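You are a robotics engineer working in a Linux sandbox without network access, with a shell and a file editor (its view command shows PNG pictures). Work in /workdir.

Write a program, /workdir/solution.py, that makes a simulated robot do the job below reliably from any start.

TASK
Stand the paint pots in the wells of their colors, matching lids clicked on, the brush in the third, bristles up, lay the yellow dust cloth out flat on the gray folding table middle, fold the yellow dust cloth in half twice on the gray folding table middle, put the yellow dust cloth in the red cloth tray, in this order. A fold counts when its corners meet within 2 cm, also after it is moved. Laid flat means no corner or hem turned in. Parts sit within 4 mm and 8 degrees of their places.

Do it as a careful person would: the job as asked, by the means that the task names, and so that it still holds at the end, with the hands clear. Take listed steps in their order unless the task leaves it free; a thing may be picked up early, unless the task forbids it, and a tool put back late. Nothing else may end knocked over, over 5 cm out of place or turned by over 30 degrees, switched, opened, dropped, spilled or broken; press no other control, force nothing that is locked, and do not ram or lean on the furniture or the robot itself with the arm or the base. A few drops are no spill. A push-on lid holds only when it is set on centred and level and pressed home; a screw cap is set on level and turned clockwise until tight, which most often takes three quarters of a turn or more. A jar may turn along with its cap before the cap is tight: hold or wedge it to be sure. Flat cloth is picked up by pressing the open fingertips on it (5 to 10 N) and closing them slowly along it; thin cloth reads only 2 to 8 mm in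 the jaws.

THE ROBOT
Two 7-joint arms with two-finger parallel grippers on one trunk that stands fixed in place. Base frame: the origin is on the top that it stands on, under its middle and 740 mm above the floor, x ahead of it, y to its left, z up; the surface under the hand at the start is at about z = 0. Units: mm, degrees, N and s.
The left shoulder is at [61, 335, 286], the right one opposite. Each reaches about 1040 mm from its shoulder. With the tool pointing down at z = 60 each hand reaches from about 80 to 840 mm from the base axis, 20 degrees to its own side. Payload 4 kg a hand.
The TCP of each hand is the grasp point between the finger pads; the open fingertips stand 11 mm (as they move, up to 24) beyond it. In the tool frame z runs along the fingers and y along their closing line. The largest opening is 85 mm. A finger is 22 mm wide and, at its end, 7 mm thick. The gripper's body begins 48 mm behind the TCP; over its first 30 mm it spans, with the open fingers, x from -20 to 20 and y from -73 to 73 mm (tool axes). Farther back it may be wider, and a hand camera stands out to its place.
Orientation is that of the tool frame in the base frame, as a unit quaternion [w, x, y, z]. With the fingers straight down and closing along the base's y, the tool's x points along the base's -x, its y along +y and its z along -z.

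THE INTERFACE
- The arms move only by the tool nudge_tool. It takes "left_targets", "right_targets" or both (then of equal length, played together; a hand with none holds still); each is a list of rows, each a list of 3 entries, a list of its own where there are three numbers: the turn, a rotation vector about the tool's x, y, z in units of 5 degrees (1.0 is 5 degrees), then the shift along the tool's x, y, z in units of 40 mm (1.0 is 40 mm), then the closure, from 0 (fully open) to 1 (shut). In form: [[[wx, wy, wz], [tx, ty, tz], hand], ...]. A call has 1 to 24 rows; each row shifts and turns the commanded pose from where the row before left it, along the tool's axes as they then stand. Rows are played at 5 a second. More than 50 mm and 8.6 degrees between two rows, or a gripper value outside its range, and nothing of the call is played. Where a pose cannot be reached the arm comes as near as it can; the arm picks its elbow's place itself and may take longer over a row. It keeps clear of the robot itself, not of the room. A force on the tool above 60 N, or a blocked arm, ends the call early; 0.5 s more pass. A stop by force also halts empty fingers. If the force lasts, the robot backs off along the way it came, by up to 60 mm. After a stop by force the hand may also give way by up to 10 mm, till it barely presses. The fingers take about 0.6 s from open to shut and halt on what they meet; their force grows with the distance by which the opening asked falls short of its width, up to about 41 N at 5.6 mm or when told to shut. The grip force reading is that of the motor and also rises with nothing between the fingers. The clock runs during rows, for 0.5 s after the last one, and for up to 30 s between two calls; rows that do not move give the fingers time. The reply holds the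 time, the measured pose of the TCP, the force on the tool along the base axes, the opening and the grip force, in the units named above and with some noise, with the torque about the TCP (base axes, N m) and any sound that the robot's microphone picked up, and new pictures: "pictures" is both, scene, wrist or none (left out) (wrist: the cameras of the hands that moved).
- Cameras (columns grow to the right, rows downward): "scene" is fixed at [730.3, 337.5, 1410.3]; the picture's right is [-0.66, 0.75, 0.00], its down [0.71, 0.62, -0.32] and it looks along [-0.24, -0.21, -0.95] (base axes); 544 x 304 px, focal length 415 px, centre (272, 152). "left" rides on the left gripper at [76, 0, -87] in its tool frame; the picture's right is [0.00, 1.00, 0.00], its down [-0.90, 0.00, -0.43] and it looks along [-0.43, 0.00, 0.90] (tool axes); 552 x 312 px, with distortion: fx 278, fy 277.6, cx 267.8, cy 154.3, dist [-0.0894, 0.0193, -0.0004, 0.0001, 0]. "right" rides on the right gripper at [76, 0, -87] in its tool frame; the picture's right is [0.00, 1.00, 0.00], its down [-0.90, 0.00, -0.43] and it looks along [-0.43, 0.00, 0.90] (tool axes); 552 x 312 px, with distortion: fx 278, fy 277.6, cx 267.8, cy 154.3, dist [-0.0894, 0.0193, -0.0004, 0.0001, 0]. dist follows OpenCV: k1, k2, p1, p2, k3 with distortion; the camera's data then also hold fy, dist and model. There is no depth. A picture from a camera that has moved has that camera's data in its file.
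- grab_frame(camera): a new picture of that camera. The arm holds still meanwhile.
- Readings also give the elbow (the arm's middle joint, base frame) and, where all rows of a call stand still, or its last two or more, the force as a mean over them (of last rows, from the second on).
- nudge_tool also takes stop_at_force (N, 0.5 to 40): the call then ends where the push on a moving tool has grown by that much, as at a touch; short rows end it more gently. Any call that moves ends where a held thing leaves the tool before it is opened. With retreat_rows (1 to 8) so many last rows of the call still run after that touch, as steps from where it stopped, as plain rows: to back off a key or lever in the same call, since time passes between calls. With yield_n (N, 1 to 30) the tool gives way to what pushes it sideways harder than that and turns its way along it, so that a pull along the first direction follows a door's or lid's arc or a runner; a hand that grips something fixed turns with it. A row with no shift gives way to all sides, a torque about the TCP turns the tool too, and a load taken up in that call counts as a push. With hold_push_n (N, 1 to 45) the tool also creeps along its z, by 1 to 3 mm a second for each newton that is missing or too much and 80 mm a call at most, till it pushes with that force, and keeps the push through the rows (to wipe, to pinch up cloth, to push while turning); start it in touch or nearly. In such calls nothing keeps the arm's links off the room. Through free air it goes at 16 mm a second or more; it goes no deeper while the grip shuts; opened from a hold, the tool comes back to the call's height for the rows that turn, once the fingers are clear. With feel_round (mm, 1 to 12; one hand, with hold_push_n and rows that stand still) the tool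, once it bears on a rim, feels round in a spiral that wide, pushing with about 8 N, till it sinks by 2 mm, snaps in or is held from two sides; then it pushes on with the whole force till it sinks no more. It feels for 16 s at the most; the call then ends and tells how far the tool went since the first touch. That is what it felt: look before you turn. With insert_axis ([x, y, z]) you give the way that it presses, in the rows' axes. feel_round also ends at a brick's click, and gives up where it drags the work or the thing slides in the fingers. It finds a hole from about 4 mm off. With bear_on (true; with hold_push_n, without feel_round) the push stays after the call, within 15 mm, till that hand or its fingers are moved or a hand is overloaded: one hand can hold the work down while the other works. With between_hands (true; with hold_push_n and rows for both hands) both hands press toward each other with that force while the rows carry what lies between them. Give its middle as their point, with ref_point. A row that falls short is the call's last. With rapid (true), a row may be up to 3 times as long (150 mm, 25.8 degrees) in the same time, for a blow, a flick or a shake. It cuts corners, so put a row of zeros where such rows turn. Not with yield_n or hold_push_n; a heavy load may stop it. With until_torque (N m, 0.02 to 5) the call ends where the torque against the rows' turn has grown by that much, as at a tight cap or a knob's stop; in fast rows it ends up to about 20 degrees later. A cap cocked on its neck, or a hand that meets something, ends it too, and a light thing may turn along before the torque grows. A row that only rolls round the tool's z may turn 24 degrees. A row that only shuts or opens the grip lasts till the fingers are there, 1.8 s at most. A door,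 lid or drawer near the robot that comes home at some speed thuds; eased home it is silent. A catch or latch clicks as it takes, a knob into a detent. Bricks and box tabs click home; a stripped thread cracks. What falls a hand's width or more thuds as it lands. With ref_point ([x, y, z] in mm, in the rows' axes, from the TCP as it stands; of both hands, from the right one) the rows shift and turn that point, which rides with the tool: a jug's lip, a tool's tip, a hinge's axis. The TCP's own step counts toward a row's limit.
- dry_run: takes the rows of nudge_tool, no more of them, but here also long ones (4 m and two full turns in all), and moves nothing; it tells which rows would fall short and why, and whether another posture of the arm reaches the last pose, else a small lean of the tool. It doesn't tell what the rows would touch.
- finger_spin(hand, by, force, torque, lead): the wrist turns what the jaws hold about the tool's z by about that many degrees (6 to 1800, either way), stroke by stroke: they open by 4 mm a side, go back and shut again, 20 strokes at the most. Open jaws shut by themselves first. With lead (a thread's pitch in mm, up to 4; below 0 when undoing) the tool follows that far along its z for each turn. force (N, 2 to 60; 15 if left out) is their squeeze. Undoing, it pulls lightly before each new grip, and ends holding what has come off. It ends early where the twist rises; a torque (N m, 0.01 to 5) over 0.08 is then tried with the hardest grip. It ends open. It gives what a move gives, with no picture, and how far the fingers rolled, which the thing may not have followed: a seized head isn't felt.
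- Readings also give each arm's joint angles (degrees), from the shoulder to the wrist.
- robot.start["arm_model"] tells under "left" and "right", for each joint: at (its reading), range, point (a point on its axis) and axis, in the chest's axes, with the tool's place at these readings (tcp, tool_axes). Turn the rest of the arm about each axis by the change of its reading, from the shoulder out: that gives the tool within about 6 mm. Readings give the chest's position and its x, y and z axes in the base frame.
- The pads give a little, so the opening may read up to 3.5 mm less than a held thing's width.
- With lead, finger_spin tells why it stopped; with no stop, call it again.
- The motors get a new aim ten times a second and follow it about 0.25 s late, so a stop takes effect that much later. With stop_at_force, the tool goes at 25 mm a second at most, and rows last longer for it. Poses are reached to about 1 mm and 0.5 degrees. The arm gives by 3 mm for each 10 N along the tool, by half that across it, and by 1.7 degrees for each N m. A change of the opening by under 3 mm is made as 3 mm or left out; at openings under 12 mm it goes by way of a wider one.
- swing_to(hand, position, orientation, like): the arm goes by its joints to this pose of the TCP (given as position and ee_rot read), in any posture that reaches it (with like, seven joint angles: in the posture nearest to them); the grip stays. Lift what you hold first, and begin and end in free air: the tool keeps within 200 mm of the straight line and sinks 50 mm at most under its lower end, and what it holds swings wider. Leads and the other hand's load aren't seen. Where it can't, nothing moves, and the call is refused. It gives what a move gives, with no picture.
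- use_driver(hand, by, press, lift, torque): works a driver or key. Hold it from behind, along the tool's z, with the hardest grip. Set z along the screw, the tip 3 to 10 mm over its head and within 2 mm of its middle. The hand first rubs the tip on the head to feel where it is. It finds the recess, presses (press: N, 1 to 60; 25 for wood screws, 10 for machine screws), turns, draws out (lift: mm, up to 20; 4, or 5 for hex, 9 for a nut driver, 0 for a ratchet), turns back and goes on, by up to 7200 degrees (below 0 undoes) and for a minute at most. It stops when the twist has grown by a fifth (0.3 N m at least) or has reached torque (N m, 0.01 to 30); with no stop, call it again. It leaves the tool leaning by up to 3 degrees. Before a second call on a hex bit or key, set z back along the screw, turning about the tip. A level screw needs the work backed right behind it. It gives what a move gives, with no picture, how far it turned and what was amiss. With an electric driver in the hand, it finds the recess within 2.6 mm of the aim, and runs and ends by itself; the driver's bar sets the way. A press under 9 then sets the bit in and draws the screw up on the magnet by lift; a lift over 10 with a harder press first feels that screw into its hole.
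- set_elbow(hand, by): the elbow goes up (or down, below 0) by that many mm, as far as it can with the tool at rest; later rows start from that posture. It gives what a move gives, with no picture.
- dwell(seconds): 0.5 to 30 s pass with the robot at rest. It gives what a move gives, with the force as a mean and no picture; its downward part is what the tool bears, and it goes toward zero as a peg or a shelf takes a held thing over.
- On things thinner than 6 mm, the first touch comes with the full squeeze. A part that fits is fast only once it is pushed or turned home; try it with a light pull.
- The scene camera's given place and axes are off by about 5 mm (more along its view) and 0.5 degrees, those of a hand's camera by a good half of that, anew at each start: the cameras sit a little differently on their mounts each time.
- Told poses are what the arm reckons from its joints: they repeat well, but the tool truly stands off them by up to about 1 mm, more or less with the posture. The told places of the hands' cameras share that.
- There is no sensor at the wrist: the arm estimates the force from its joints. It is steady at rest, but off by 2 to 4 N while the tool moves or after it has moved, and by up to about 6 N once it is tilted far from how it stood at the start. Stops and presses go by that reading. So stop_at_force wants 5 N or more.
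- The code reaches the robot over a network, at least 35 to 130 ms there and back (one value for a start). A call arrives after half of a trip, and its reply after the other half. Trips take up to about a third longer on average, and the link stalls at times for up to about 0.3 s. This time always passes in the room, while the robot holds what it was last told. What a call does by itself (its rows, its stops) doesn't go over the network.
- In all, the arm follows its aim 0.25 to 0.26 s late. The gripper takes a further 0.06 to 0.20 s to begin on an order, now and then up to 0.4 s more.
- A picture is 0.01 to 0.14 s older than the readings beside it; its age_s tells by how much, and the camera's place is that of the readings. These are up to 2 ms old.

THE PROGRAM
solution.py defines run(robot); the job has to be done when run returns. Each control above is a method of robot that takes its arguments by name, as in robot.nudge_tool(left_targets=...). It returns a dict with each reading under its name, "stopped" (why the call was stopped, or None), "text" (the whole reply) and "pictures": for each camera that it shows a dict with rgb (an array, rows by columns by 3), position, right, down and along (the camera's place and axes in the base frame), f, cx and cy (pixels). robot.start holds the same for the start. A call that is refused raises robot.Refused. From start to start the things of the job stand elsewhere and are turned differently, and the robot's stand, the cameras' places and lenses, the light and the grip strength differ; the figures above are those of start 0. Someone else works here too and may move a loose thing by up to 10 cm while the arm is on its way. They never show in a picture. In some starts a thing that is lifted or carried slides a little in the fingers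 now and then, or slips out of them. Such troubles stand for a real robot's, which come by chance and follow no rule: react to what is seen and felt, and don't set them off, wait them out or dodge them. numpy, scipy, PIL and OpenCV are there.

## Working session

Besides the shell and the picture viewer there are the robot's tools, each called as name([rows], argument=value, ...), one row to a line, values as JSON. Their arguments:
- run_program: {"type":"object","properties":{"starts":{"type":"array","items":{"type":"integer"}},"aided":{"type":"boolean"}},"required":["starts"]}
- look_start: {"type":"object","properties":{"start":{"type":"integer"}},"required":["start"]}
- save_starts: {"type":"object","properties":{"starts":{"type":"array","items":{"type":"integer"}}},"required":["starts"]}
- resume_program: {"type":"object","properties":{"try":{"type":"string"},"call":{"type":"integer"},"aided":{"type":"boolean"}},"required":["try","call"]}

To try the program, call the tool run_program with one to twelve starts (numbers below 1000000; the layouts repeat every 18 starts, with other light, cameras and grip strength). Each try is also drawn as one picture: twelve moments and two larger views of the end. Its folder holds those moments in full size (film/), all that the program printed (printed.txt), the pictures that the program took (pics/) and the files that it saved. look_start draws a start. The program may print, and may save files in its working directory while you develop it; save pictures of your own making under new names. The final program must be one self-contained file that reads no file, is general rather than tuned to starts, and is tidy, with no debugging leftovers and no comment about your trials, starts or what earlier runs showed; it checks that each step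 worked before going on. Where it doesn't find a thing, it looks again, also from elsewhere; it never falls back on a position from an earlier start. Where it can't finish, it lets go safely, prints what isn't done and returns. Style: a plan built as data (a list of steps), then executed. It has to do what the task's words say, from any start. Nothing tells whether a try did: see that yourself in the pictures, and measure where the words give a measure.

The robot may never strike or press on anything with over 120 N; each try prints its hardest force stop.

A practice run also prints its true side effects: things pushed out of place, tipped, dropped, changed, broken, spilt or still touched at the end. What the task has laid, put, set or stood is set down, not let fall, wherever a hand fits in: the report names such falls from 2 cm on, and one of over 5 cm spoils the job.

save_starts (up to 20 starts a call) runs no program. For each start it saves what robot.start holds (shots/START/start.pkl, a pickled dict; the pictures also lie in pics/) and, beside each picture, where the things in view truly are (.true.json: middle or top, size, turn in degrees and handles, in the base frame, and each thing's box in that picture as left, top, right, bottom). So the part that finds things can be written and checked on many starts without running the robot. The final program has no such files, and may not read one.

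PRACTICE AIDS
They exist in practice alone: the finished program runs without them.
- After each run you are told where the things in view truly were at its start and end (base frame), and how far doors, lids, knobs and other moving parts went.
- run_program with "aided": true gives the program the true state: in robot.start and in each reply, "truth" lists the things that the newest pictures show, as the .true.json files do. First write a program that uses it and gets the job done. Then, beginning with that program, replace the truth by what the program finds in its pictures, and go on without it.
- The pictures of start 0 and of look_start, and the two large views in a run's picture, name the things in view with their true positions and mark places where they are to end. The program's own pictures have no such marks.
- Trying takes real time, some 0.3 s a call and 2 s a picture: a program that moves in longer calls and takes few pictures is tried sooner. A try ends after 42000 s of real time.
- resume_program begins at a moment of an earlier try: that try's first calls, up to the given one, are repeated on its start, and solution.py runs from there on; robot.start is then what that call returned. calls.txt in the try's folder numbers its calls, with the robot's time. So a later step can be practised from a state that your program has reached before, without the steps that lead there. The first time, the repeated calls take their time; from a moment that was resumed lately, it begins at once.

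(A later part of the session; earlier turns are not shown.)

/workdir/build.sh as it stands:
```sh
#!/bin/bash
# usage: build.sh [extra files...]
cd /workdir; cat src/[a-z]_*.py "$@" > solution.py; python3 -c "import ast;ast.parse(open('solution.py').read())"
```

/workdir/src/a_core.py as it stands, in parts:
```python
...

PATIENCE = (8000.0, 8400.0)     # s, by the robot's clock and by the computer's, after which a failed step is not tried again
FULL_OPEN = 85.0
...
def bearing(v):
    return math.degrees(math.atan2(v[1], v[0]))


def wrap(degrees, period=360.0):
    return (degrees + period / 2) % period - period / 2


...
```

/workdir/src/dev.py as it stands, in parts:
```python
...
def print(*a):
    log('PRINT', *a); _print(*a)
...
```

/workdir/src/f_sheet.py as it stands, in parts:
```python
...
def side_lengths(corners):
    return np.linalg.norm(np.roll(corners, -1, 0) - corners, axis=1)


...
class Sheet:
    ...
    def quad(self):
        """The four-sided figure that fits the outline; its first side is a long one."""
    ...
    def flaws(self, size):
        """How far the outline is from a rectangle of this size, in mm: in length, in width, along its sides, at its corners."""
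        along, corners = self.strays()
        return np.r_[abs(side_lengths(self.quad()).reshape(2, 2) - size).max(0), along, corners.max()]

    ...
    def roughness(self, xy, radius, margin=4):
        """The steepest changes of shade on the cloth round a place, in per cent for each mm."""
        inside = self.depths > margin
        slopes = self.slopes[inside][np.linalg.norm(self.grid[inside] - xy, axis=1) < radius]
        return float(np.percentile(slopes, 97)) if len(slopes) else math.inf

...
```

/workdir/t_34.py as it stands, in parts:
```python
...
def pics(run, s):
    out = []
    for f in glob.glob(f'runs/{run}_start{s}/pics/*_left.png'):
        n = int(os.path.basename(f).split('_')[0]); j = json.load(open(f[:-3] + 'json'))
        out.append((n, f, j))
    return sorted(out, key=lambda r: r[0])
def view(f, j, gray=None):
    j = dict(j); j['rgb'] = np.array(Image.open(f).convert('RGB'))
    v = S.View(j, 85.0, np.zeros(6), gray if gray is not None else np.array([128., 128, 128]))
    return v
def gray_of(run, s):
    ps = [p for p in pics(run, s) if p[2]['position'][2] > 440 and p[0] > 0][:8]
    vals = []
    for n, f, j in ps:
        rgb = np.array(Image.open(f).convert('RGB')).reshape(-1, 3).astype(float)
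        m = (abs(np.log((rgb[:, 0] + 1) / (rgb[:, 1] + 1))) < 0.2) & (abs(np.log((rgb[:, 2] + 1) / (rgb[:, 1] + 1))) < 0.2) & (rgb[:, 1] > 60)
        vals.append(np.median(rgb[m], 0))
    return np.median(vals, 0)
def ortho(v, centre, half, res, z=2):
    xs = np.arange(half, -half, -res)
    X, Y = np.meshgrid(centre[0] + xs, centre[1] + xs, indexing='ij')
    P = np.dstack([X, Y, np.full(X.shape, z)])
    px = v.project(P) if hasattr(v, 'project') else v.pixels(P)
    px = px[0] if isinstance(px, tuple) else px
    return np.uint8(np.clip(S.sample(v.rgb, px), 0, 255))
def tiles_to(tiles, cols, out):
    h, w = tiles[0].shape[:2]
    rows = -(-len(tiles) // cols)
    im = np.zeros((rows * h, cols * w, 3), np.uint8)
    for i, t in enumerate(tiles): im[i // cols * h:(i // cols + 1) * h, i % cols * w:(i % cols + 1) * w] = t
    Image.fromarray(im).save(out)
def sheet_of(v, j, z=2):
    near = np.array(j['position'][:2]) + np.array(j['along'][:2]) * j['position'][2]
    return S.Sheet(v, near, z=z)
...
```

run_program(starts=[310,311,312,313,314,315,316,317,318,319])

```text
start 310: the program ran to its end; ended at 528 s after 305 calls; force stops 0; side effects: none; picture: runs/035_start310/film.png
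truly, at the start (base frame, mm): cream paint pot middle [623.0, 384.0, 25.0], turned 22.0 degrees; green paint pot middle [291.0, 362.0, 25.0], turned -105.0 degrees; stubby touch-up brush middle [427.0, 136.0, 46.0], turned 159.0 degrees; cream pot lid middle [462.0, 297.0, 7.0], turned -90.0 degrees; green pot lid middle [458.0, 447.0, 7.0], turned 153.0 degrees; yellow dust cloth middle [247.0, 175.0, 22.0], its own corners [[306.0, 220.0, 1.0], [190.0, 243.0, 1.0], [138.0, 98.0, 2.0], [353.0, 108.0, 1.0]], 31% lying open; gray folding table middle top [200.0, 150.0, 0.0], turned -180.0 degrees; red cloth tray inside top [605.0, 20.0, 4.0], turned 180.0 degrees; red cloth tray middle [605.0, 20.0, 15.0], turned 180.0 degrees; pot holder middle [600.0, 184.0, 11.0], turned -180.0 degrees
truly, at the end (base frame, mm): cream paint pot middle [663.0, 174.0, 30.0], turned 17.0 degrees; green paint pot middle [597.0, 174.0, 30.0], turned -112.0 degrees; stubby touch-up brush middle [536.0, 176.0, 51.0], turned 156.0 degrees; cream pot lid middle [663.0, 174.0, 54.0], turned -85.0 degrees; green pot lid middle [597.0, 174.0, 54.0], turned 152.0 degrees; yellow dust cloth middle [616.0, 30.0, 8.0], its own corners [[550.0, 100.0, 9.0], [548.0, 100.0, 7.0], [556.0, 110.0, 5.0], [552.0, 101.0, 12.0]], 27% lying open; gray folding table middle top [200.0, 150.0, 0.0], turned -180.0 degrees; red cloth tray inside top [605.0, 20.0, 4.0], turned 180.0 degrees; red cloth tray middle [605.0, 20.0, 15.0], turned 180.0 degrees; shop rag middle [474.0, -502.0, 143.0], its own corners [[371.0, -435.0, 143.0], [377.0, -573.0, 143.0], [573.0, -565.0, 143.0], [567.0, -428.0, 145.0]], 100% lying open; pot holder middle [601.0, 183.0, 11.0], turned 180.0 degrees; glue gun trigger middle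 [267.0, -594.0, 162.0], slid to -0.0 (shut 0.0, open 12.0); hot glue gun middle [284.0, -624.0, 162.0], turned 90.0 degrees
truly, parts that move: glue gun trigger slides from 0 (shut) to 12 (open) mm: -0 at the start, -0 to -0 on the way, -0 at the end
all done

start 311: the program ran to its end; ended at 1378 s after 726 calls; force stops 0; side effects: none; picture: runs/035_start311/film.png
truly, at the start (base frame, mm): cream paint pot middle [645.0, 364.0, 25.0], turned 3.0 degrees; green paint pot middle [636.0, 174.0, 25.0], turned -71.0 degrees; stubby touch-up brush middle [504.0, 130.0, 46.0], turned -176.0 degrees; cream pot lid middle [628.0, 258.0, 7.0], turned -178.0 degrees; green pot lid middle [415.0, 322.0, 7.0], turned 129.0 degrees; yellow dust cloth middle [239.0, -48.0, 25.0], its own corners [[271.0, 24.0, 1.0], [135.0, -8.0, 1.0], [191.0, -119.0, 2.0], [361.0, -88.0, 1.0]], 26% lying open; gray folding table middle top [250.0, 50.0, 0.0], turned -180.0 degrees; red cloth tray inside top [621.0, -118.0, 4.0], turned -156.0 degrees; red cloth tray middle [621.0, -118.0, 15.0], turned -156.0 degrees; pot holder middle [650.0, 84.0, 11.0], turned -180.0 degrees
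truly, at the end (base frame, mm): stubby touch-up brush middle [587.0, 76.0, 51.0], turned 179.0 degrees; cream pot lid middle [712.0, 75.0, 54.0], turned 175.0 degrees; green pot lid middle [647.0, 75.0, 54.0], turned 131.0 degrees; yellow dust cloth middle [283.0, 115.0, 8.0], its own corners [[188.0, 55.0, 28.0], [297.0, -28.0, 1.0], [468.0, 151.0, 8.0], [284.0, 57.0, 5.0]], 46% lying open; gray folding table middle top [250.0, 50.0, 0.0], turned -180.0 degrees; red cloth tray inside top [621.0, -118.0, 4.0], turned -156.0 degrees; shop rag middle [524.0, -602.0, 143.0], its own corners [[421.0, -535.0, 143.0], [427.0, -673.0, 143.0], [623.0, -665.0, 143.0], [617.0, -528.0, 145.0]], 100% lying open; glue gun trigger middle [317.0, -694.0, 162.0], slid to -0.0 (shut 0.0, open 12.0); red cloth tray middle [621.0, -118.0, 15.0], turned -156.0 degrees; hot glue gun middle [334.0, -724.0, 162.0], turned 90.0 degrees; glue gun switch middle [270.0, -724.0, 193.0], turned to -25.0 degrees (shut -25.0, open 25.0)
truly, parts that move: glue gun trigger slides from 0 (shut) to 12 (open) mm: -0 at the start, -0 to -0 on the way, -0 at the end; glue gun switch turns from -25 (shut) to 25 (open) degrees: -25 at the start, -25 to -25 on the way, -25 at the end
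fold the cloth in half again: the second fold is not true
fold the cloth in half again: both layers of the cloth could not be taken
lay the cloth out flat: the cloth does not come to lie flat
not done: lay the cloth out flat; fold the cloth in half; press the crease; fold the cloth in half again; put the cloth in the tray

start 312: the program ran to its end; ended at 1568 s after 779 calls; force stops 0; side effects: none; picture: runs/035_start312/film.png
truly, at the start (base frame, mm): cream paint pot middle [600.0, 293.0, 25.0], turned -132.0 degrees; green paint pot middle [470.0, 296.0, 25.0], turned -156.0 degrees; stubby touch-up brush middle [472.0, 199.0, 46.0], turned 178.0 degrees; cream pot lid middle [378.0, 454.0, 7.0], turned -75.0 degrees; green pot lid middle [579.0, 429.0, 7.0], turned 68.0 degrees; yellow dust cloth middle [236.0, 91.0, 21.0], its own corners [[252.0, 145.0, 1.0], [121.0, 141.0, 23.0], [195.0, -2.0, 9.0], [375.0, 55.0, 3.0]], 28% lying open; red cloth tray inside top [567.0, -36.0, 4.0], turned 168.0 degrees; red cloth tray middle [567.0, -36.0, 15.0], turned 168.0 degrees; pot holder middle [600.0, 184.0, 11.0], turned -180.0 degrees
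truly, at the end (base frame, mm): stubby touch-up brush middle [535.0, 176.0, 51.0], turned -178.0 degrees; cream pot lid middle [661.0, 176.0, 54.0], turned -80.0 degrees; green pot lid middle [595.0, 177.0, 54.0], turned 73.0 degrees; yellow dust cloth middle [324.0, 13.0, 5.0], its own corners [[479.0, 105.0, 4.0], [355.0, -89.0, 4.0], [133.0, -49.0, 1.0], [252.0, 168.0, 18.0]], 78% lying open; gray folding table middle top [200.0, 150.0, 0.0], turned -180.0 degrees; red cloth tray inside top [567.0, -36.0, 4.0], turned 168.0 degrees; shop rag middle [474.0, -502.0, 143.0], its own corners [[371.0, -435.0, 143.0], [377.0, -573.0, 143.0], [573.0, -565.0, 143.0], [567.0, -428.0, 145.0]], 100% lying open; glue gun trigger middle [267.0, -594.0, 162.0], slid to -0.0 (shut 0.0, open 12.0); hot glue gun middle [284.0, -624.0, 162.0], turned 90.0 degrees; glue gun cord middle [414.0, -704.0, 161.0]; red cloth tray middle [567.0, -36.0, 15.0], turned 168.0 degrees
truly, parts that move: glue gun trigger slides from 0 (shut) to 12 (open) mm: -0 at the start, -0 to -0 on the way, -0 at the end
fold the cloth in half again: the second fold is not true
fold the cloth in half again: the second fold is not true
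lay the cloth out flat: the cloth does not come to lie flat
not done: lay the cloth out flat; fold the cloth in half; press the crease; fold the cloth in half again; put the cloth in the tray

start 313: the program ran to its end; ended at 1574 s after 735 calls; force stops 0; side effects: none; picture: runs/035_start313/film.png
truly, at the start (base frame, mm): cream paint pot middle [652.0, 416.0, 25.0], turned 2.0 degrees; green paint pot middle [452.0, 270.0, 25.0], turned -179.0 degrees; stubby touch-up brush middle [436.0, 136.0, 46.0], turned 163.0 degrees; cream pot lid middle [413.0, 355.0, 7.0], turned 25.0 degrees; green pot lid middle [469.0, 432.0, 7.0], turned -2.0 degrees; yellow dust cloth middle [262.0, 143.0, 20.0], its own corners [[302.0, 202.0, 1.0], [159.0, 209.0, 1.0], [229.0, 52.0, 12.0], [378.0, 88.0, 1.0]], 29% lying open; gray folding table middle top [200.0, 150.0, 0.0], turned -180.0 degrees; red cloth tray inside top [565.0, -28.0, 4.0], turned -157.0 degrees; red cloth tray middle [565.0, -28.0, 15.0], turned -157.0 degrees; pot holder middle [600.0, 184.0, 11.0], turned -180.0 degrees
truly, at the end (base frame, mm): stubby touch-up brush middle [535.0, 175.0, 51.0], turned 161.0 degrees; cream pot lid middle [660.0, 176.0, 54.0], turned 22.0 degrees; green pot lid middle [595.0, 175.0, 54.0], turned -1.0 degrees; yellow dust cloth middle [223.0, 99.0, 9.0], its own corners [[121.0, 113.0, 4.0], [125.0, 105.0, 11.0], [130.0, 134.0, 9.0], [132.0, 125.0, 1.0]], 26% lying open; gray folding table middle top [200.0, 150.0, 0.0], turned -180.0 degrees; red cloth tray inside top [565.0, -28.0, 4.0], turned -157.0 degrees; shop rag middle [474.0, -502.0, 143.0], its own corners [[371.0, -435.0, 143.0], [377.0, -573.0, 143.0], [573.0,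 -565.0, 143.0], [567.0, -428.0, 145.0]], 100% lying open; glue gun trigger middle [267.0, -594.0, 162.0], slid to -0.0 (shut 0.0, open 12.0); hot glue gun middle [284.0, -624.0, 162.0], turned 90.0 degrees; glue gun cord middle [414.0, -704.0, 161.0]; red cloth tray middle [565.0, -28.0, 15.0], turned -157.0 degrees
truly, parts that move: glue gun trigger slides from 0 (shut) to 12 (open) mm: -0 at the start, -0 to -0 on the way, -0 at the end
fold the cloth in half again: the second fold is not true
lay the cloth out flat: the cloth is held too short to be laid out
fold the cloth in half again: the second fold is not true
not done: fold the cloth in half again; put the cloth in the tray

start 314: the program ran to its end; ended at 539 s after 300 calls; force stops 0; side effects: none; picture: runs/035_start314/film.png
truly, at the start (base frame, mm): cream paint pot middle [602.0, 406.0, 25.0], turned 43.0 degrees; green paint pot middle [686.0, 264.0, 25.0], turned -42.0 degrees; stubby touch-up brush middle [436.0, 147.0, 46.0], turned -157.0 degrees; cream pot lid middle [448.0, 277.0, 7.0], turned 145.0 degrees; green pot lid middle [472.0, 361.0, 7.0], turned 161.0 degrees; yellow dust cloth middle [192.0, 86.0, 21.0], its own corners [[229.0, 115.0, 1.0], [79.0, 139.0, 3.0], [118.0, 7.0, 2.0], [324.0, 45.0, 1.0]], 28% lying open; gray folding table middle top [200.0, 100.0, 0.0], turned 180.0 degrees; red cloth tray inside top [541.0, -72.0, 4.0], turned -170.0 degrees; red cloth tray middle [541.0, -72.0, 15.0], turned -170.0 degrees; pot holder middle [600.0, 134.0, 11.0], turned 180.0 degrees
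truly, at the end (base frame, mm): cream paint pot middle [661.0, 127.0, 30.0], turned 36.0 degrees; stubby touch-up brush middle [535.0, 128.0, 51.0], turned -160.0 degrees; cream pot lid middle [661.0, 127.0, 54.0], turned 139.0 degrees; green pot lid middle [596.0, 128.0, 54.0], turned 158.0 degrees; yellow dust cloth middle [549.0, -67.0, 8.0], its own corners [[616.0, 4.0, 5.0], [609.0, 10.0, 9.0], [612.0, 13.0, 7.0], [613.0, 11.0, 6.0]], 27% lying open; gray folding table middle top [200.0, 100.0, 0.0], turned 180.0 degrees; red cloth tray inside top [541.0, -72.0, 4.0], turned -170.0 degrees; red cloth tray middle [541.0, -72.0, 15.0], turned -170.0 degrees; shop rag middle [473.0, -552.0, 143.0], its own corners [[370.0, -485.0, 143.0], [376.0, -623.0, 143.0], [573.0, -615.0, 143.0], [567.0, -478.0, 145.0]], 100% lying open; pot holder middle [600.0, 135.0, 11.0], turned 180.0 degrees; glue gun trigger middle [267.0, -644.0, 162.0], slid to -0.0 (shut 0.0, open 12.0); hot glue gun middle [284.0, -674.0, 162.0], turned 90.0 degrees; glue gun cord middle [414.0, -754.0, 161.0]
truly, parts that move: glue gun trigger slides from 0 (shut) to 12 (open) mm: -0 at the start, -0 to -0 on the way, -0 at the end
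all done

start 315: the program ran to its end; ended at 465 s after 273 calls; force stops 0; side effects: none; picture: runs/035_start315/film.png
truly, at the start (base frame, mm): cream paint pot middle [346.0, 300.0, 25.0], turned 18.0 degrees; green paint pot middle [488.0, 218.0, 25.0], turned -117.0 degrees; stubby touch-up brush middle [405.0, 117.0, 46.0], turned -158.0 degrees; cream pot lid middle [540.0, 323.0, 7.0], turned -16.0 degrees; green pot lid middle [618.0, 198.0, 7.0], turned -72.0 degrees; yellow dust cloth middle [197.0, 23.0, 20.0], its own corners [[252.0, 67.0, 1.0], [127.0, 72.0, 1.0], [93.0, -15.0, 1.0], [295.0, -97.0, 1.0]], 32% lying open; gray folding table middle top [150.0, 50.0, 0.0], turned 180.0 degrees; red cloth tray inside top [550.0, -118.0, 4.0], turned 177.0 degrees; pot holder middle [550.0, 84.0, 11.0], turned 180.0 degrees; red cloth tray middle [550.0, -118.0, 15.0], turned 177.0 degrees
truly, at the end (base frame, mm): cream paint pot middle [612.0, 74.0, 30.0], turned 12.0 degrees; green paint pot middle [546.0, 75.0, 30.0], turned -117.0 degrees; stubby touch-up brush middle [485.0, 76.0, 51.0], turned -156.0 degrees; cream pot lid middle [612.0, 74.0, 54.0], turned -13.0 degrees; green pot lid middle [546.0, 75.0, 54.0], turned -74.0 degrees; yellow dust cloth middle [562.0, -110.0, 8.0], its own corners [[503.0, -29.0, 5.0], [507.0, -35.0, 10.0], [499.0, -33.0, 8.0], [501.0, -29.0, 7.0]], 27% lying open; gray folding table middle top [150.0, 50.0, 0.0], turned 180.0 degrees; red cloth tray inside top [550.0, -118.0, 4.0], turned 177.0 degrees; red cloth tray middle [550.0, -118.0, 15.0], turned 177.0 degrees; pot holder middle [550.0, 84.0, 11.0], turned 180.0 degrees; shop rag middle [423.0, -602.0, 143.0],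 its own corners [[320.0, -535.0, 143.0], [326.0, -673.0, 143.0], [523.0, -665.0, 143.0], [517.0, -528.0, 145.0]], 100% lying open; glue gun trigger middle [217.0, -694.0, 162.0], slid to -0.0 (shut 0.0, open 12.0); hot glue gun middle [234.0, -724.0, 162.0], turned 90.0 degrees
truly, parts that move: glue gun trigger slides from 0 (shut) to 12 (open) mm: -0 at the start, -0 to -0 on the way, -0 at the end
cream pot: the cream pot is not where it was
all done

start 316: the program ran to its end; ended at 1185 s after 619 calls; force stops 0; side effects: none; picture: runs/035_start316/film.png
truly, at the start (base frame, mm): cream paint pot middle [742.0, 256.0, 25.0], turned 121.0 degrees; green paint pot middle [640.0, 369.0, 25.0], turned 179.0 degrees; stubby touch-up brush middle [531.0, 38.0, 46.0], turned 158.0 degrees; cream pot lid middle [381.0, 368.0, 7.0], turned -70.0 degrees; green pot lid middle [498.0, 163.0, 7.0], turned -157.0 degrees; yellow dust cloth middle [259.0, 56.0, 22.0], its own corners [[262.0, 132.0, 1.0], [138.0, 107.0, 14.0], [199.0, -33.0, 1.0], [410.0, 22.0, 1.0]], 32% lying open; gray folding table middle top [250.0, 100.0, 0.0], turned 180.0 degrees; red cloth tray inside top [580.0, -134.0, 4.0], turned -176.0 degrees; red cloth tray middle [580.0, -134.0, 15.0], turned -176.0 degrees; pot holder middle [650.0, 134.0, 11.0], turned 180.0 degrees
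truly, at the end (base frame, mm): green paint pot middle [647.0, 127.0, 30.0], turned 174.0 degrees; stubby touch-up brush middle [587.0, 124.0, 51.0], turned 159.0 degrees; cream pot lid middle [713.0, 125.0, 54.0], turned -77.0 degrees; green pot lid middle [647.0, 127.0, 54.0], turned -165.0 degrees; yellow dust cloth middle [588.0, -124.0, 8.0], its own corners [[520.0, -48.0, 6.0], [523.0, -53.0, 11.0], [527.0, -53.0, 12.0], [528.0, -46.0, 5.0]], 27% lying open; gray folding table middle top [250.0, 100.0, 0.0], turned 180.0 degrees; red cloth tray inside top [580.0, -134.0, 4.0], turned -176.0 degrees; red cloth tray middle [580.0, -134.0, 15.0], turned -176.0 degrees; shop rag middle [523.0, -552.0, 143.0], its own corners [[420.0, -485.0, 143.0], [426.0, -623.0, 143.0], [623.0, -615.0, 143.0], [617.0, -478.0, 145.0]], 100% lying open; glue gun trigger middle [317.0, -644.0, 162.0], slid to -0.0 (shut 0.0, open 12.0); pot holder middle [652.0, 133.0, 11.0], turned -180.0 degrees; hot glue gun middle [334.0, -674.0, 162.0], turned 90.0 degrees; glue gun cord middle [464.0, -754.0, 161.0]
truly, parts that move: glue gun trigger slides from 0 (shut) to 12 (open) mm: -0 at the start, -0 to -0 on the way, -0 at the end
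green lid: the green lid is not where it was
fold the cloth in half again: the second fold is not true
all done

start 317: the program ran to its end; ended at 1401 s after 725 calls; force stops 0; side effects: none; picture: runs/035_start317/film.png
truly, at the start (base frame, mm): cream paint pot middle [648.0, 468.0, 25.0], turned 75.0 degrees; green paint pot middle [521.0, 474.0, 25.0], turned -144.0 degrees; stubby touch-up brush middle [526.0, 271.0, 46.0], turned -156.0 degrees; cream pot lid middle [650.0, 353.0, 7.0], turned -156.0 degrees; green pot lid middle [435.0, 459.0, 7.0], turned -165.0 degrees; yellow dust cloth middle [290.0, 200.0, 21.0], its own corners [[340.0, 246.0, 1.0], [241.0, 299.0, 1.0], [182.0, 134.0, 1.0], [395.0, 114.0, 1.0]], 33% lying open; gray folding table middle top [250.0, 150.0, 0.0], turned 180.0 degrees; red cloth tray inside top [530.0, -6.0, 4.0], turned 164.0 degrees; red cloth tray middle [530.0, -6.0, 15.0], turned 164.0 degrees; pot holder middle [650.0, 184.0, 11.0], turned 180.0 degrees
truly, at the end (base frame, mm): stubby touch-up brush middle [586.0, 176.0, 51.0], turned -160.0 degrees; cream pot lid middle [713.0, 175.0, 54.0], turned -157.0 degrees; green pot lid middle [645.0, 177.0, 54.0], turned -169.0 degrees; yellow dust cloth middle [547.0, -3.0, 8.0], its own corners [[633.0, 44.0, 12.0], [632.0, 42.0, 10.0], [637.0, 34.0, 9.0], [627.0, 38.0, 21.0]], 27% lying open; gray folding table middle top [250.0, 150.0, 0.0], turned 180.0 degrees; red cloth tray inside top [534.0, -5.0, 4.0], turned 164.0 degrees; red cloth tray middle [534.0, -5.0, 15.0], turned 164.0 degrees; shop rag middle [523.0, -502.0, 143.0], its own corners [[420.0, -435.0, 143.0], [426.0, -573.0, 143.0], [623.0, -565.0, 143.0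], [617.0, -428.0, 145.0]], 100% lying open; glue gun trigger middle [317.0, -594.0, 162.0], slid to -0.0 (shut 0.0, open 12.0); hot glue gun middle [334.0, -624.0, 162.0], turned 90.0 degrees; glue gun switch middle [270.0, -624.0, 193.0], turned to -25.0 degrees (shut -25.0, open 25.0); pot holder middle [651.0, 184.0, 11.0], turned 180.0 degrees; tape measure middle [30.0, -530.0, 173.0], turned -60.0 degrees
truly, parts that move: glue gun trigger slides from 0 (shut) to 12 (open) mm: -0 at the start, -0 to -0 on the way, -0 at the end; glue gun switch turns from -25 (shut) to 25 (open) degrees: -25 at the start, -25 to -25 on the way, -25 at the end
brush: the brush slipped from the fingers
fold the cloth in half again: the second fold is not true
all done

start 318: the program ran to its end; ended at 430 s after 262 calls; force stops 0; side effects: none; picture: runs/035_start318/film.png
truly, at the start (base frame, mm): cream paint pot middle [631.0, 234.0, 25.0], turned -31.0 degrees; green paint pot middle [548.0, 400.0, 25.0], turned 113.0 degrees; stubby touch-up brush middle [502.0, 121.0, 46.0], turned -142.0 degrees; cream pot lid middle [675.0, 363.0, 7.0], turned 12.0 degrees; green pot lid middle [458.0, 334.0, 7.0], turned 153.0 degrees; yellow dust cloth middle [278.0, 47.0, 18.0], its own corners [[327.0, 94.0, 1.0], [197.0, 115.0, 1.0], [180.0, -45.0, 2.0], [403.0, -5.0, 1.0]], 34% lying open; red cloth tray inside top [587.0, -51.0, 4.0], turned -162.0 degrees; red cloth tray middle [587.0, -51.0, 15.0], turned -162.0 degrees; pot holder middle [650.0, 134.0, 11.0], turned 180.0 degrees
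truly, at the end (base frame, mm): cream paint pot middle [712.0, 124.0, 30.0], turned -37.0 degrees; green paint pot middle [647.0, 126.0, 30.0], turned 120.0 degrees; stubby touch-up brush middle [586.0, 126.0, 51.0], turned -147.0 degrees; cream pot lid middle [712.0, 124.0, 54.0], turned 9.0 degrees; green pot lid middle [647.0, 126.0, 54.0], turned 150.0 degrees; yellow dust cloth middle [594.0, -47.0, 8.0], its own corners [[653.0, 32.0, 5.0], [640.0, 34.0, 10.0], [644.0, 39.0, 7.0], [645.0, 37.0, 6.0]], 27% lying open; gray folding table middle top [250.0, 100.0, 0.0], turned 180.0 degrees; red cloth tray inside top [587.0, -51.0, 4.0], turned -162.0 degrees; red cloth tray middle [587.0, -51.0, 15.0], turned -162.0 degrees; pot holder middle [651.0, 133.0, 11.0], turned 180.0 degrees; shop rag middle [523.0, -552.0, 143.0], its own corners [[420.0, -485.0, 143.0], [426.0, -623.0, 143.0], [623.0, -615.0, 143.0], [617.0, -478.0, 145.0]], 100% lying open; glue gun trigger middle [317.0, -644.0, 162.0], slid to -0.0 (shut 0.0, open 12.0); hot glue gun middle [334.0, -674.0, 162.0], turned 90.0 degrees
truly, parts that move: glue gun trigger slides from 0 (shut) to 12 (open) mm: -0 at the start, -0 to -0 on the way, -0 at the end
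all done

start 319: the program ran to its end; ended at 548 s after 308 calls; force stops 0; side effects: none; picture: runs/035_start319/film.png
truly, at the start (base frame, mm): cream paint pot middle [728.0, 247.0, 25.0], turned 1.0 degrees; green paint pot middle [496.0, 302.0, 25.0], turned 179.0 degrees; stubby touch-up brush middle [500.0, 68.0, 46.0], turned -161.0 degrees; cream pot lid middle [622.0, 193.0, 7.0], turned 5.0 degrees; green pot lid middle [481.0, 141.0, 7.0], turned 95.0 degrees; yellow dust cloth middle [178.0, 42.0, 18.0], its own corners [[233.0, 102.0, 1.0], [106.0, 147.0, 1.0], [87.0, -17.0, 2.0], [304.0, -47.0, 1.0]], 35% lying open; gray folding table middle top [250.0, 50.0, 0.0], turned -180.0 degrees; red cloth tray inside top [561.0, -166.0, 4.0], turned 172.0 degrees; red cloth tray middle [561.0, -166.0, 15.0], turned 172.0 degrees; pot holder middle [650.0, 84.0, 11.0], turned -180.0 degrees
truly, at the end (base frame, mm): cream paint pot middle [712.0, 76.0, 30.0], turned 0.0 degrees; green paint pot middle [647.0, 76.0, 30.0], turned -177.0 degrees; stubby touch-up brush middle [586.0, 75.0, 51.0], turned -158.0 degrees; cream pot lid middle [712.0, 76.0, 54.0], turned 4.0 degrees; green pot lid middle [647.0, 76.0, 54.0], turned 118.0 degrees; yellow dust cloth middle [579.0, -162.0, 9.0], its own corners [[538.0, -75.0, 9.0], [526.0, -86.0, 12.0], [525.0, -83.0, 9.0], [530.0, -77.0, 10.0]], 26% lying open; gray folding table middle top [250.0, 50.0, 0.0], turned -180.0 degrees; red cloth tray inside top [561.0, -166.0, 4.0], turned 172.0 degrees; red cloth tray middle [561.0, -166.0, 15.0], turned 172.0 degrees; shop rag middle [524.0, -602.0, 143.0], its own corners [[421.0, -535.0, 143.0], [427.0, -673.0, 143.0],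 [623.0, -665.0, 143.0], [617.0, -528.0, 145.0]], 100% lying open; pot holder middle [651.0, 84.0, 11.0], turned 180.0 degrees; hot glue gun middle [334.0, -724.0, 162.0], turned 90.0 degrees
truly, parts that move: glue gun trigger slides from 0 (shut) to 12 (open) mm: -0 at the start, -0 to -0 on the way, -0 at the end
all done
```

```bash
cd /workdir; sed -i 's/^PATIENCE = (8000.0, 8400.0)     #/PATIENCE = (8000.0, 36000.0)    #/' src/a_core.py; ./build.sh; grep -n "^PATIENCE" solution.py; diff old/solution_035.py solution.py | wc -l; for s in 310 311 312 313 314 315 316 317 318 319; do ls -l --time-style=full-iso runs/035_start$s/printed.txt | awk '{print $7, $9}'; done
python3 - <<'E'
import numpy as np, itertools
C={310:[[550,100,9],[548,100,7],[556,110,5],[552,101,12]],314:[[616,4,5],[609,10,9],[612,13,7],[613,11,6]],315:[[503,-29,5],[507,-35,10],[499,-33,8],[501,-29,7]],316:[[520,-48,6],[523,-53,11],[527,-53,12],[528,-46,5]],317:[[633,44,12],[632,42,10],[637,34,9],[627,38,21]],318:[[653,32,5],[640,34,10],[644,39,7],[645,37,6]],319:[[538,-75,9],[526,-86,12],[525,-83,9],[530,-77,10]],313:[[121,113,4],[125,105,11],[130,134,9],[132,125,1]]}
for s,c in C.items(): print(s, round(max(np.linalg.norm(np.subtract(a,b)) for a,b in itertools.combinations(c,2)),1))
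E
```

```text
14:PATIENCE = (8000.0, 36000.0)    # s, by the robot's clock and by the computer's, after which a failed step is not tried again
4
22:12:38.920474495 runs/035_start310/printed.txt
23:44:22.488227336 runs/035_start311/printed.txt
23:50:21.424211217 runs/035_start312/printed.txt
23:57:22.025155763 runs/035_start313/printed.txt
22:14:27.352469626 runs/035_start314/printed.txt
22:05:39.416493335 runs/035_start315/printed.txt
23:14:21.956308196 runs/035_start316/printed.txt
23:31:32.524261914 runs/035_start317/printed.txt
22:03:21.376499534 runs/035_start318/printed.txt
22:13:07.004473234 runs/035_start319/printed.txt
310 13.0
314 10.0
315 9.0
316 10.5
317 16.1
318 14.1
319 16.6
313 29.5
```

```bash
cd /workdir; cat > t_37.py <<'E'
from t_34 import *
import pickle
res = {300:'FFPPF',301:'P',302:'FFP',303:'P',304:'FFP',305:'P',306:'FFP',307:'FFP',308:'FFFFF',309:'FFP',310:'P',311:'F',312:'FF',313:'FF',314:'P',315:'P',316:'FP',317:'FP',318:'P',319:'P'}
rows = []; tiles = []
for s in map(int, sys.argv[2:]):
    run = '034' if s < 310 else '035'
    g = gray_of(run, s); ps = pics(run, s); k = 0; half = None
    for i, (n, f, j) in enumerate(ps):
        h = j['position'][2]
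        if n < 140 or j['along'][2] > -0.97: continue
        if 350 < h < 370: half = (n, f, j)
        if not 250 < h < 270 or half is None: continue
        nxt = ps[i + 1] if i + 1 < len(ps) else None
        v = view(f, j, g); sh = sheet_of(v, j, 3)
        if not sh.whole and nxt and 300 < nxt[2]['position'][2] < 320:
            v = view(nxt[1], nxt[2], g); sh = sheet_of(v, nxt[2], 3)
        vh = view(half[1], half[2], g); hs = sheet_of(vh, half[2]); half = None
        qh, qq = hs.quad(), sh.quad()
        a = S.wrap(S.bearing(qh[1] - qh[0]), 180); b = S.wrap(S.bearing(qq[1] - qq[0]), 180)
        r = res[s][k] if k < len(res[s]) else '?'; k += 1
        inset = 16 if s < 310 and k % 2 == 0 else 36
        print(s, k, r, inset, 'half at', hs.centre.round().astype(int), f'long {a:4.0f}', S.side_lengths(qh).round().astype(int), hs.flaws(S.HALF)[2:].round(1), f'rough {hs.roughness(hs.centre, 200, 8):.1f}',
              '| q at', sh.centre.round().astype(int), f'long {b:4.0f} turn {S.wrap(b - a - 90, 180):4.0f}', S.side_lengths(qq).round().astype(int))
        if s >= 310:
            for vv, c, half_, res_ in ((vh, hs.centre, 175, 1.4), (v, sh.centre, 125, 1.0)):
                im = ortho(vv, c, half_, res_, 3).astype(float)
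                im = np.uint8(np.clip(im * 190 / np.percentile(im[..., 0], 90), 0, 255)).copy()[:250, :250].copy()
                cv2.putText(im, f'{s} r{k} {r}', (2, 14), 0, 0.5, (0, 0, 255), 1); tiles.append(im)
if tiles: tiles_to(tiles, 6, sys.argv[1])
E
python3 t_37.py v/x.png 300 301 302 303 304 305 306 307 308 309 > v/r34.txt & python3 t_37.py v/f.png 310 311 312 313 314 315 316 317 318 319 > v/r35.txt; wait; cat v/r34.txt v/r35.txt | grep " 36 half" | sort -k3,3 -s
```

```text
300 1 F 36 half at [289  43] long   89 [284 170 285 168] [1.4 3.2] rough 0.9 | q at [254  74] long  -31 turn  -30 [180 139 166 149]
300 5 F 36 half at [248  68] long  -45 [283 167 283 170] [1.8 2.8] rough 1.8 | q at [253  70] long  -33 turn  -78 [169 131 178 138]
302 1 F 36 half at [232  70] long   75 [272 165 273 166] [1.3 3.3] rough 1.1 | q at [208  41] long  -45 turn  -30 [172 136 168 142]
304 1 F 36 half at [247 130] long  -46 [272 166 275 166] [1.8 4. ] rough 1.0 | q at [294 108] long   -5 turn  -49 [169 148 171 134]
306 1 F 36 half at [255  97] long  -75 [278 166 274 165] [1.4 4.7] rough 1.1 | q at [201  46] long  -46 turn  -61 [174 123 167 156]
307 1 F 36 half at [240  70] long   74 [280 168 279 166] [1.1 3.1] rough 1.0 | q at [204  46] long  -44 turn  -28 [181 148 172 153]
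308 1 F 36 half at [228  78] long   73 [283 168 272 162] [2.4 5.6] rough 1.0 | q at [179  53] long  -58 turn  -41 [169 133 166 152]
308 3 F 36 half at [230  76] long   73 [278 172 277 164] [2.9 9.2] rough 1.3 | q at [180  54] long  -63 turn  -46 [176 146 167 145]
308 5 F 36 half at [226  76] long   76 [278 164 271 164] [1.9 4.6] rough 1.1 | q at [170  43] long  -47 turn  -33 [162 124 166 161]
309 1 F 36 half at [269  20] long   60 [282 169 284 167] [2.1 3.7] rough 1.1 | q at [260  57] long  -32 turn   -3 [171 135 172 151]
311 1 F 36 half at [330  17] long   61 [277 169 284 167] [1.3 2.6] rough 0.9 | q at [279  55] long   16 turn   46 [171 132 174 153]
312 1 F 36 half at [254 153] long   59 [275 171 274 165] [ 2.5 12.5] rough 1.1 | q at [224  93] long  -45 turn  -14 [176 132 171 143]
312 2 F 36 half at [233 153] long   60 [278 167 278 168] [ 1.  16.1] rough 1.1 | q at [224  96] long  -50 turn  -20 [171 149 171 141]
313 1 F 36 half at [254 153] long   60 [275 166 274 168] [ 4.4 14.4] rough 1.2 | q at [225  98] long  -45 turn  -15 [176 142 168 144]
313 2 F 36 half at [254 152] long   60 [277 166 273 165] [ 1.3 14.1] rough 1.1 | q at [225 100] long  -46 turn  -17 [165 135 174 147]
316 1 F 36 half at [268  67] long   76 [273 167 273 164] [0.7 2.5] rough 3.0 | q at [254  69] long  -36 turn  -22 [167 143 169 143]
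317 1 F 36 half at [314 124] long   61 [281 170 277 170] [1.4 3. ] rough 1.0 | q at [287 129] long   14 turn   43 [182 147 170 153]
300 3 P 36 half at [285  44] long   90 [288 169 283 167] [1.8 3.6] rough 1.1 | q at [260  74] long  -33 turn  -32 [173 142 177 150]
301 1 P 36 half at [312  51] long  -89 [273 165 273 165] [1.6 4.5] rough 1.0 | q at [240  58] long  -30 turn  -31 [169 139 164 146]
302 3 P 36 half at [218  95] long  -45 [274 164 275 163] [1.9 3.6] rough 1.2 | q at [246  40] long  -31 turn  -77 [171 141 166 141]
303 1 P 36 half at [257 153] long   60 [277 166 273 164] [ 1.5 19.8] rough 1.0 | q at [228 102] long  -49 turn  -19 [170 137 169 143]
304 3 P 36 half at [219  65] long  -44 [276 164 270 163] [1.6 3.1] rough 1.3 | q at [209 134] long  -12 turn  -57 [164 135 166 144]
305 1 P 36 half at [248  96] long   61 [277 171 277 167] [2.3 6.9] rough 1.2 | q at [257  71] long  -31 turn   -2 [170 133 177 144]
306 3 P 36 half at [233  74] long   75 [275 164 274 165] [1.9 3.9] rough 1.2 | q at [202  43] long  -44 turn  -29 [166 132 166 142]
307 3 P 36 half at [238  67] long   75 [279 169 278 167] [1.1 3. ] rough 1.2 | q at [209  46] long  -46 turn  -31 [172 138 165 144]
309 3 P 36 half at [269  19] long   61 [281 172 283 169] [1.3 3.2] rough 1.1 | q at [261  56] long  -45 turn  -16 [170 139 174 146]
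310 1 P 36 half at [238 121] long  -76 [273 168 276 166] [2.1 3.5] rough 1.1 | q at [229  98] long  -45 turn  -60 [171 143 168 143]
314 1 P 36 half at [219  72] long   75 [278 168 277 166] [0.8 2.7] rough 1.1 | q at [209  45] long  -45 turn  -31 [167 141 170 143]
315 1 P 36 half at [226  83] long   74 [276 169 272 165] [2.3 5.6] rough 1.1 | q at [220  56] long  -42 turn  -26 [168 137 166 145]
316 2 P 36 half at [265  72] long   75 [277 167 276 165] [0.9 2.3] rough 0.9 | q at [254  75] long  -27 turn  -12 [168 139 164 142]
317 2 P 36 half at [266  92] long   90 [278 168 278 168] [2.2 3.3] rough 1.1 | q at [265 127] long  -61 turn  -61 [170 144 171 144]
318 1 P 36 half at [285  41] long  -90 [276 165 274 164] [1.5 2.9] rough 0.9 | q at [256  70] long  -30 turn  -31 [167 141 167 143]
319 1 P 36 half at [266  23] long   60 [276 167 278 165] [1.  2.2] rough 0.9 | q at [252  53] long  -32 turn   -2 [167 133 173 143]
```

View /workdir/v/f.png

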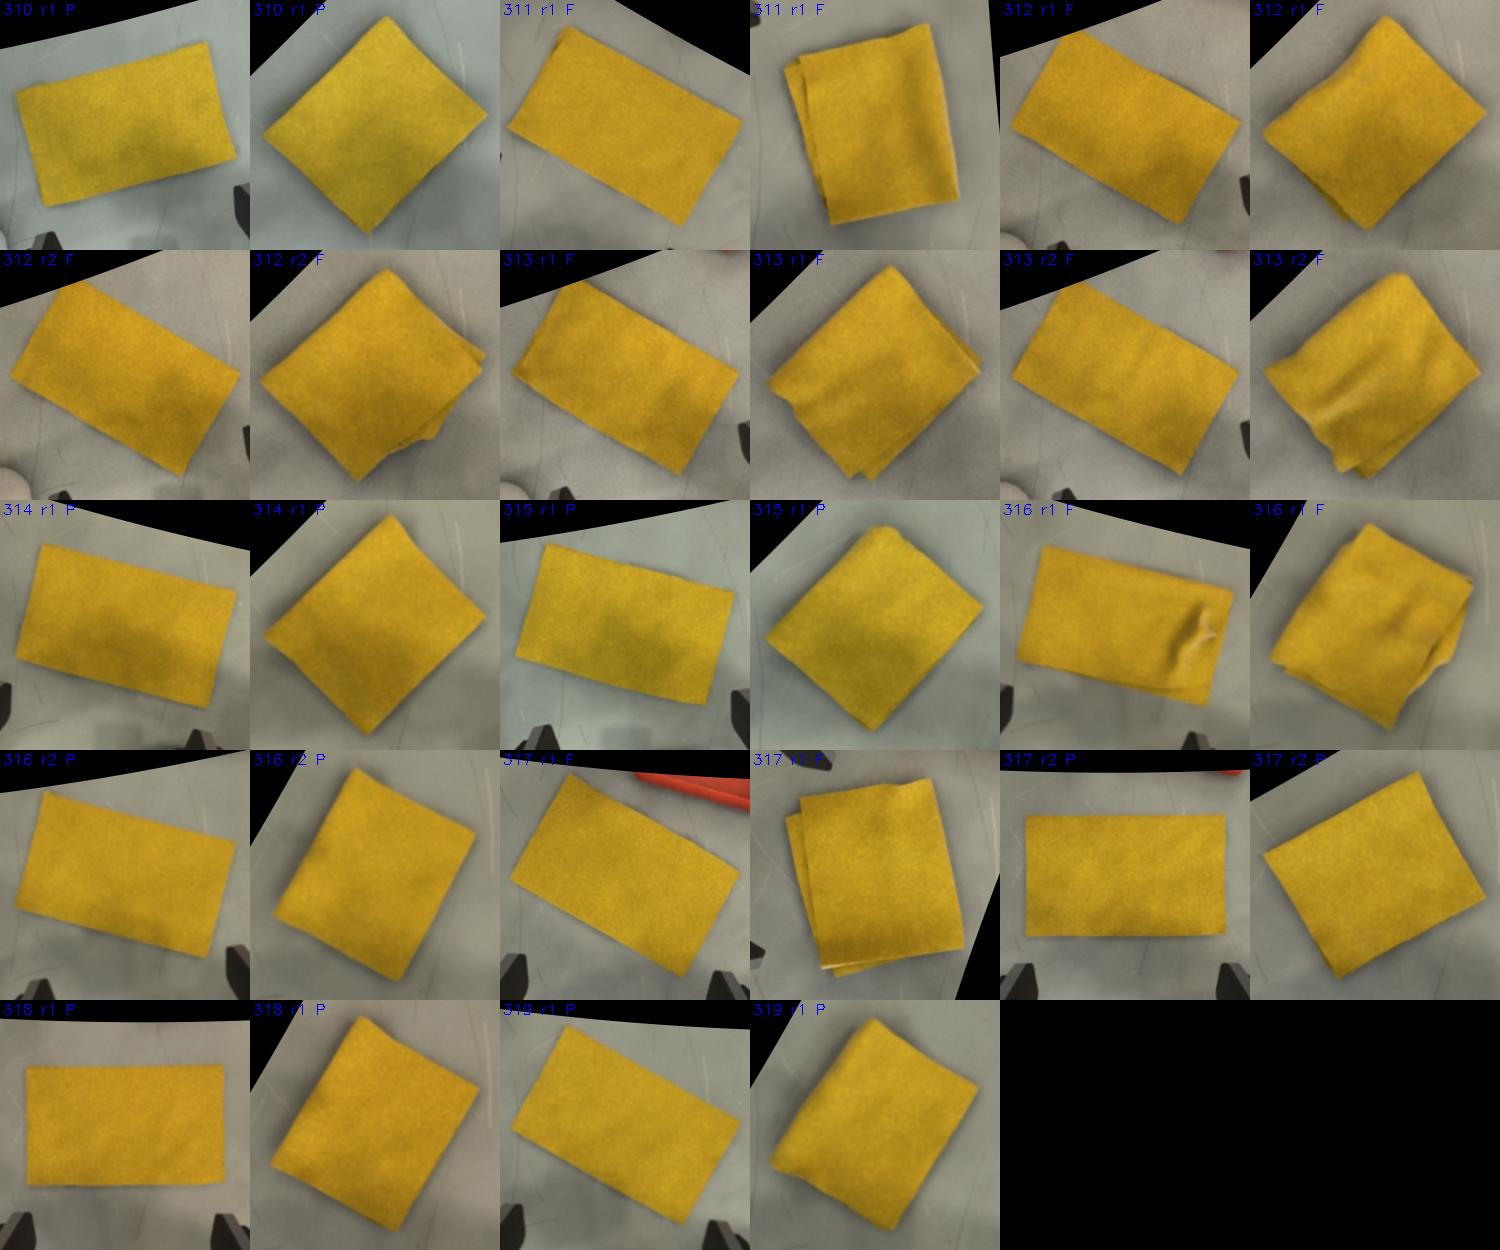

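```bash
cd /workdir; cat t_fake.py | cut -c1-220; grep -n "FORBIDDEN =" src/*.py; cat v/r34.txt | grep " 16 half" | cut -c1-170
```

```text
import sys,os,time,pickle
os.environ['OMP_NUM_THREADS']='1'
import lib,numpy as np,cv2
from fake import Fake
src=open('solution.py').read()
HV={}
for L,items in pickle.load(open('heaps.pk','rb')).items():
    v=lib.View.__new__(lib.View); v.__dict__=items[0][1]; HV[L]=v
for n in map(int,sys.argv[1:]):
    M={}; exec(src,M); globals().update({k:v for k,v in M.items() if k in 'Body Scene ClothWork ClothHandler rectangle spun Trouble table_top Sheet Corner bearing unit tip_of apart'.split()})
    r=Fake(n,M); b=Body(r); sc=Scene(b); T=r.T; hc=np.array(T['pot holder']['centre'][:2]); sc.middle=hc-(400,34); b.table=table_top(sc.middle[1]+450)
    sc.holder.xy=hc; sc.tray.xy=np.array(T['red cloth tray']['centre'][:2]); sc.tray.yaw=T['red cloth tray']['yaw']; sc.tray.find=lambda *a:True
    for p in sc.parts.values(): p.xy=sc.holder.well(p.colour); p.foot=47 if 'lid' in p.name else 5
    st=dict(poly=None,lays=0,t=time.time()); hv=HV.get(n%18); C=np.array(T['yellow dust cloth']['own_corners'])[:,:2]; LAYS=int(os.environ.get('LAYS',1))
    if hv is None: st['poly']=C
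    class V:
        def plan(s,z,centre,reach,step):
            if st['poly'] is None: return hv.plan(z,centre,reach,step)
            line=np.arange(-reach,reach+.5); g=np.stack(np.meshgrid(centre[0]+line,centre[1]+line,indexing='ij'),-1); m=np.zeros(g.shape[:2],'u1')
            cv2.fillPoly(m,[np.round(st['poly']-g[0,0])[:,::-1].astype('i4')],1)
            return g,(m[...,None]*np.array([0,.24,-1.3])).astype('f4'),np.ones(m.shape,bool)
    sc.shoot=V
    W=ClothWork(sc); W.rounds=int(os.environ.get("R",0)); H=W.handler; glide,drag,pinch,tf=H.glide,H.drag,H.pinch,W.tray_flight; out=[]
    def _glide(p):
        glide(p); Q=p.shape; h=p.hold
        if h.body is None: st['poly']=rectangle(Q.mean(0),p.course,h.length+4,h.width+(3 if h.width>200 else 0))
        elif len(h.grips)==2:
            w=272 if h.width<300 else 332; P=rectangle(Q.mean(0),p.course,604-w,w); st['lays']+=1
            if st['lays']<LAYS or h.span<235: 
                P=np.roll(P,-int(os.environ.get('K',0)),0); P=np.vstack([P[0]+unit(P[3]-P[0])*30,P[0]+unit(P[1]-P[0])*30,P[1:]])
            elif os.environ.get('SLACK'): st['true']=P.copy(); P[:2]+=(P[[3,2]]-P[:2])*[[.05],[.1]]
            st['poly']=P
        else: st['poly']=np.array([(Q[0]+Q[1])/2,Q[0]*.4+Q[3]*.6,(Q[2]+Q[3])/2,Q[1]*.6+Q[2]*.4])
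    def _pinch(p,force):
        hold=p.hold; k='fold' if hold.body is None else f'{len(hold.grips)}c s{hold.span:.0f}'
        at=''.join(f' {np.argmin(d)}@{d.min():.0f}' for g in hold.grips for d in [np.linalg.norm(C-g.xy,axis=1)]) if st['poly'] is None else ''
        out.append(f"{k}{at}: {p.cost:.0f} at {p.shape.mean(0).round().astype(int)} c{p.course:.0f} o{H.outside(p.shape):.2f} {time.time()-st['t']:.0f}s"); st['t']=time.time()
        pinch(p,force); return np.array([5.,5.] if force>12 else [2.5]*len(hold.grips))
    W.wings=lambda fl: np.full((2,2),100.)
    def _drag(c,g): drag(c,g); st['poly']=g
    def _tf():
        k,o=tf(); st['poly']=rectangle(sc.tray.xy,sc.tray.yaw,168,139); out.append(f'tray:{b.rate({b.left:k[None]})[0]:.0f}'); return k,o
    def spy(o,name,then=None):
        f=getattr(o,name)
        def g(*a):
            t=r.r['clock']; x=f(*a); out.append(f"{name} {x if isinstance(x,bool) else x is not None} {r.r['clock']-t:.0f}s")
            if then and x: then()
            return x
        setattr(o,name,g)
    spy(H,'stretch',lambda:st.update(poly=st.get('true',st['poly']))); spy(H,'stroke'); spy(W,'turn_over')
    H.glide,H.pinch,H.drag,W.tray_flight=_glide,_pinch,_drag,_tf
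    sw=r.swing_to
    def _sw(**k):
        f=sys._getframe(2); names=[]; g=f.f_locals.get('goals'); hs=f.f_locals['self'].hands
        while f and len(names)<5: names.append(f.f_code.co_name); f=f.f_back
        out.append('SWING'+(f"\n {k['hand']} {names[2:]} from {[(h.aim[:6].round().astype(int).tolist(),np.degrees(h.joints).round().astype(int).tolist()) for h in hs]} to {[(h.side,p[:6].round().astype(int).tolist()) fo
    r.swing_to=_sw; pat=H.pat
    def _pat(*a,**k):
        t=r.r['clock']; pat(*a,**k)
        if t==r.r['clock']: out.append('NOPAT')
        elif len(a[0]) not in (10,6,1): out.append('split')
    H.pat=_pat
    try:
        seq=dict(l=(W.lay_flat,),h=(W.lay_flat,W.fold_once,W.lay_flat,W.fold_once),q=(W.lay_flat,W.fold_once,W.fold_again,W.lay_flat),t=(W.lay_flat,W.fold_once,W.fold_again,W.stow,W.lay_flat))
        for f in seq.get(os.environ.get('SEQ'),(W.lay_flat,W.fold_once,W.press_crease,W.fold_again,W.stow)): f()
    except M['Trouble'] as t: out.append(f'TROUBLE {t}')
    print(n,'' if hv else '(true)',sc.middle.astype(int),round(r.r['clock']),'s |',' | '.join(out),flush=True)
src/b_plan.py:5:FORBIDDEN = 100.0               # the cost from which a way is not gone
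300 2 F 16 half at [267  72] long   75 [282 169 283 169] [1.5 3.6] rough 1.1 | q at [265  69] long  -29 turn  -14 [178 142 173 154]
300 4 P 16 half at [250  70] long  -45 [285 171 285 169] [1.6 4.7] rough 1.6 | q at [262  69] long  -28 turn  -73 [179 145 170 146]
302 2 F 16 half at [282 131] long   61 [274 166 281 167] [1.5 6.2] rough 1.0 | q at [265 167] long  -15 turn   14 [169 156 170 139]
304 2 F 16 half at [239 155] long  -59 [271 163 269 165] [2.  7.8] rough 1.2 | q at [215  63] long  -38 turn  -69 [167 131 166 159]
306 2 F 16 half at [234  73] long   75 [278 165 272 164] [1.1 4.8] rough 1.5 | q at [208  64] long  -40 turn  -25 [168 127 168 160]
307 2 F 16 half at [238  72] long   -0 [281 174 278 167] [1.6 6.5] rough 1.2 | q at [216 107] long  -76 turn   14 [178 142 170 150]
308 2 F 16 half at [227  75] long   75 [277 165 273 166] [1.6 2.7] rough 1.0 | q at [173 171] long  -11 turn    4 [173 140 167 144]
308 4 F 16 half at [229 127] long  -60 [271 165 274 164] [1.1 1.8] rough 1.0 | q at [184  39] long  -53 turn  -83 [168 139 170 160]
309 2 F 16 half at [268  16] long   61 [287 172 279 169] [1.7 7.4] rough 1.7 | q at [248  50] long  -28 turn    1 [175 142 175 152]
```

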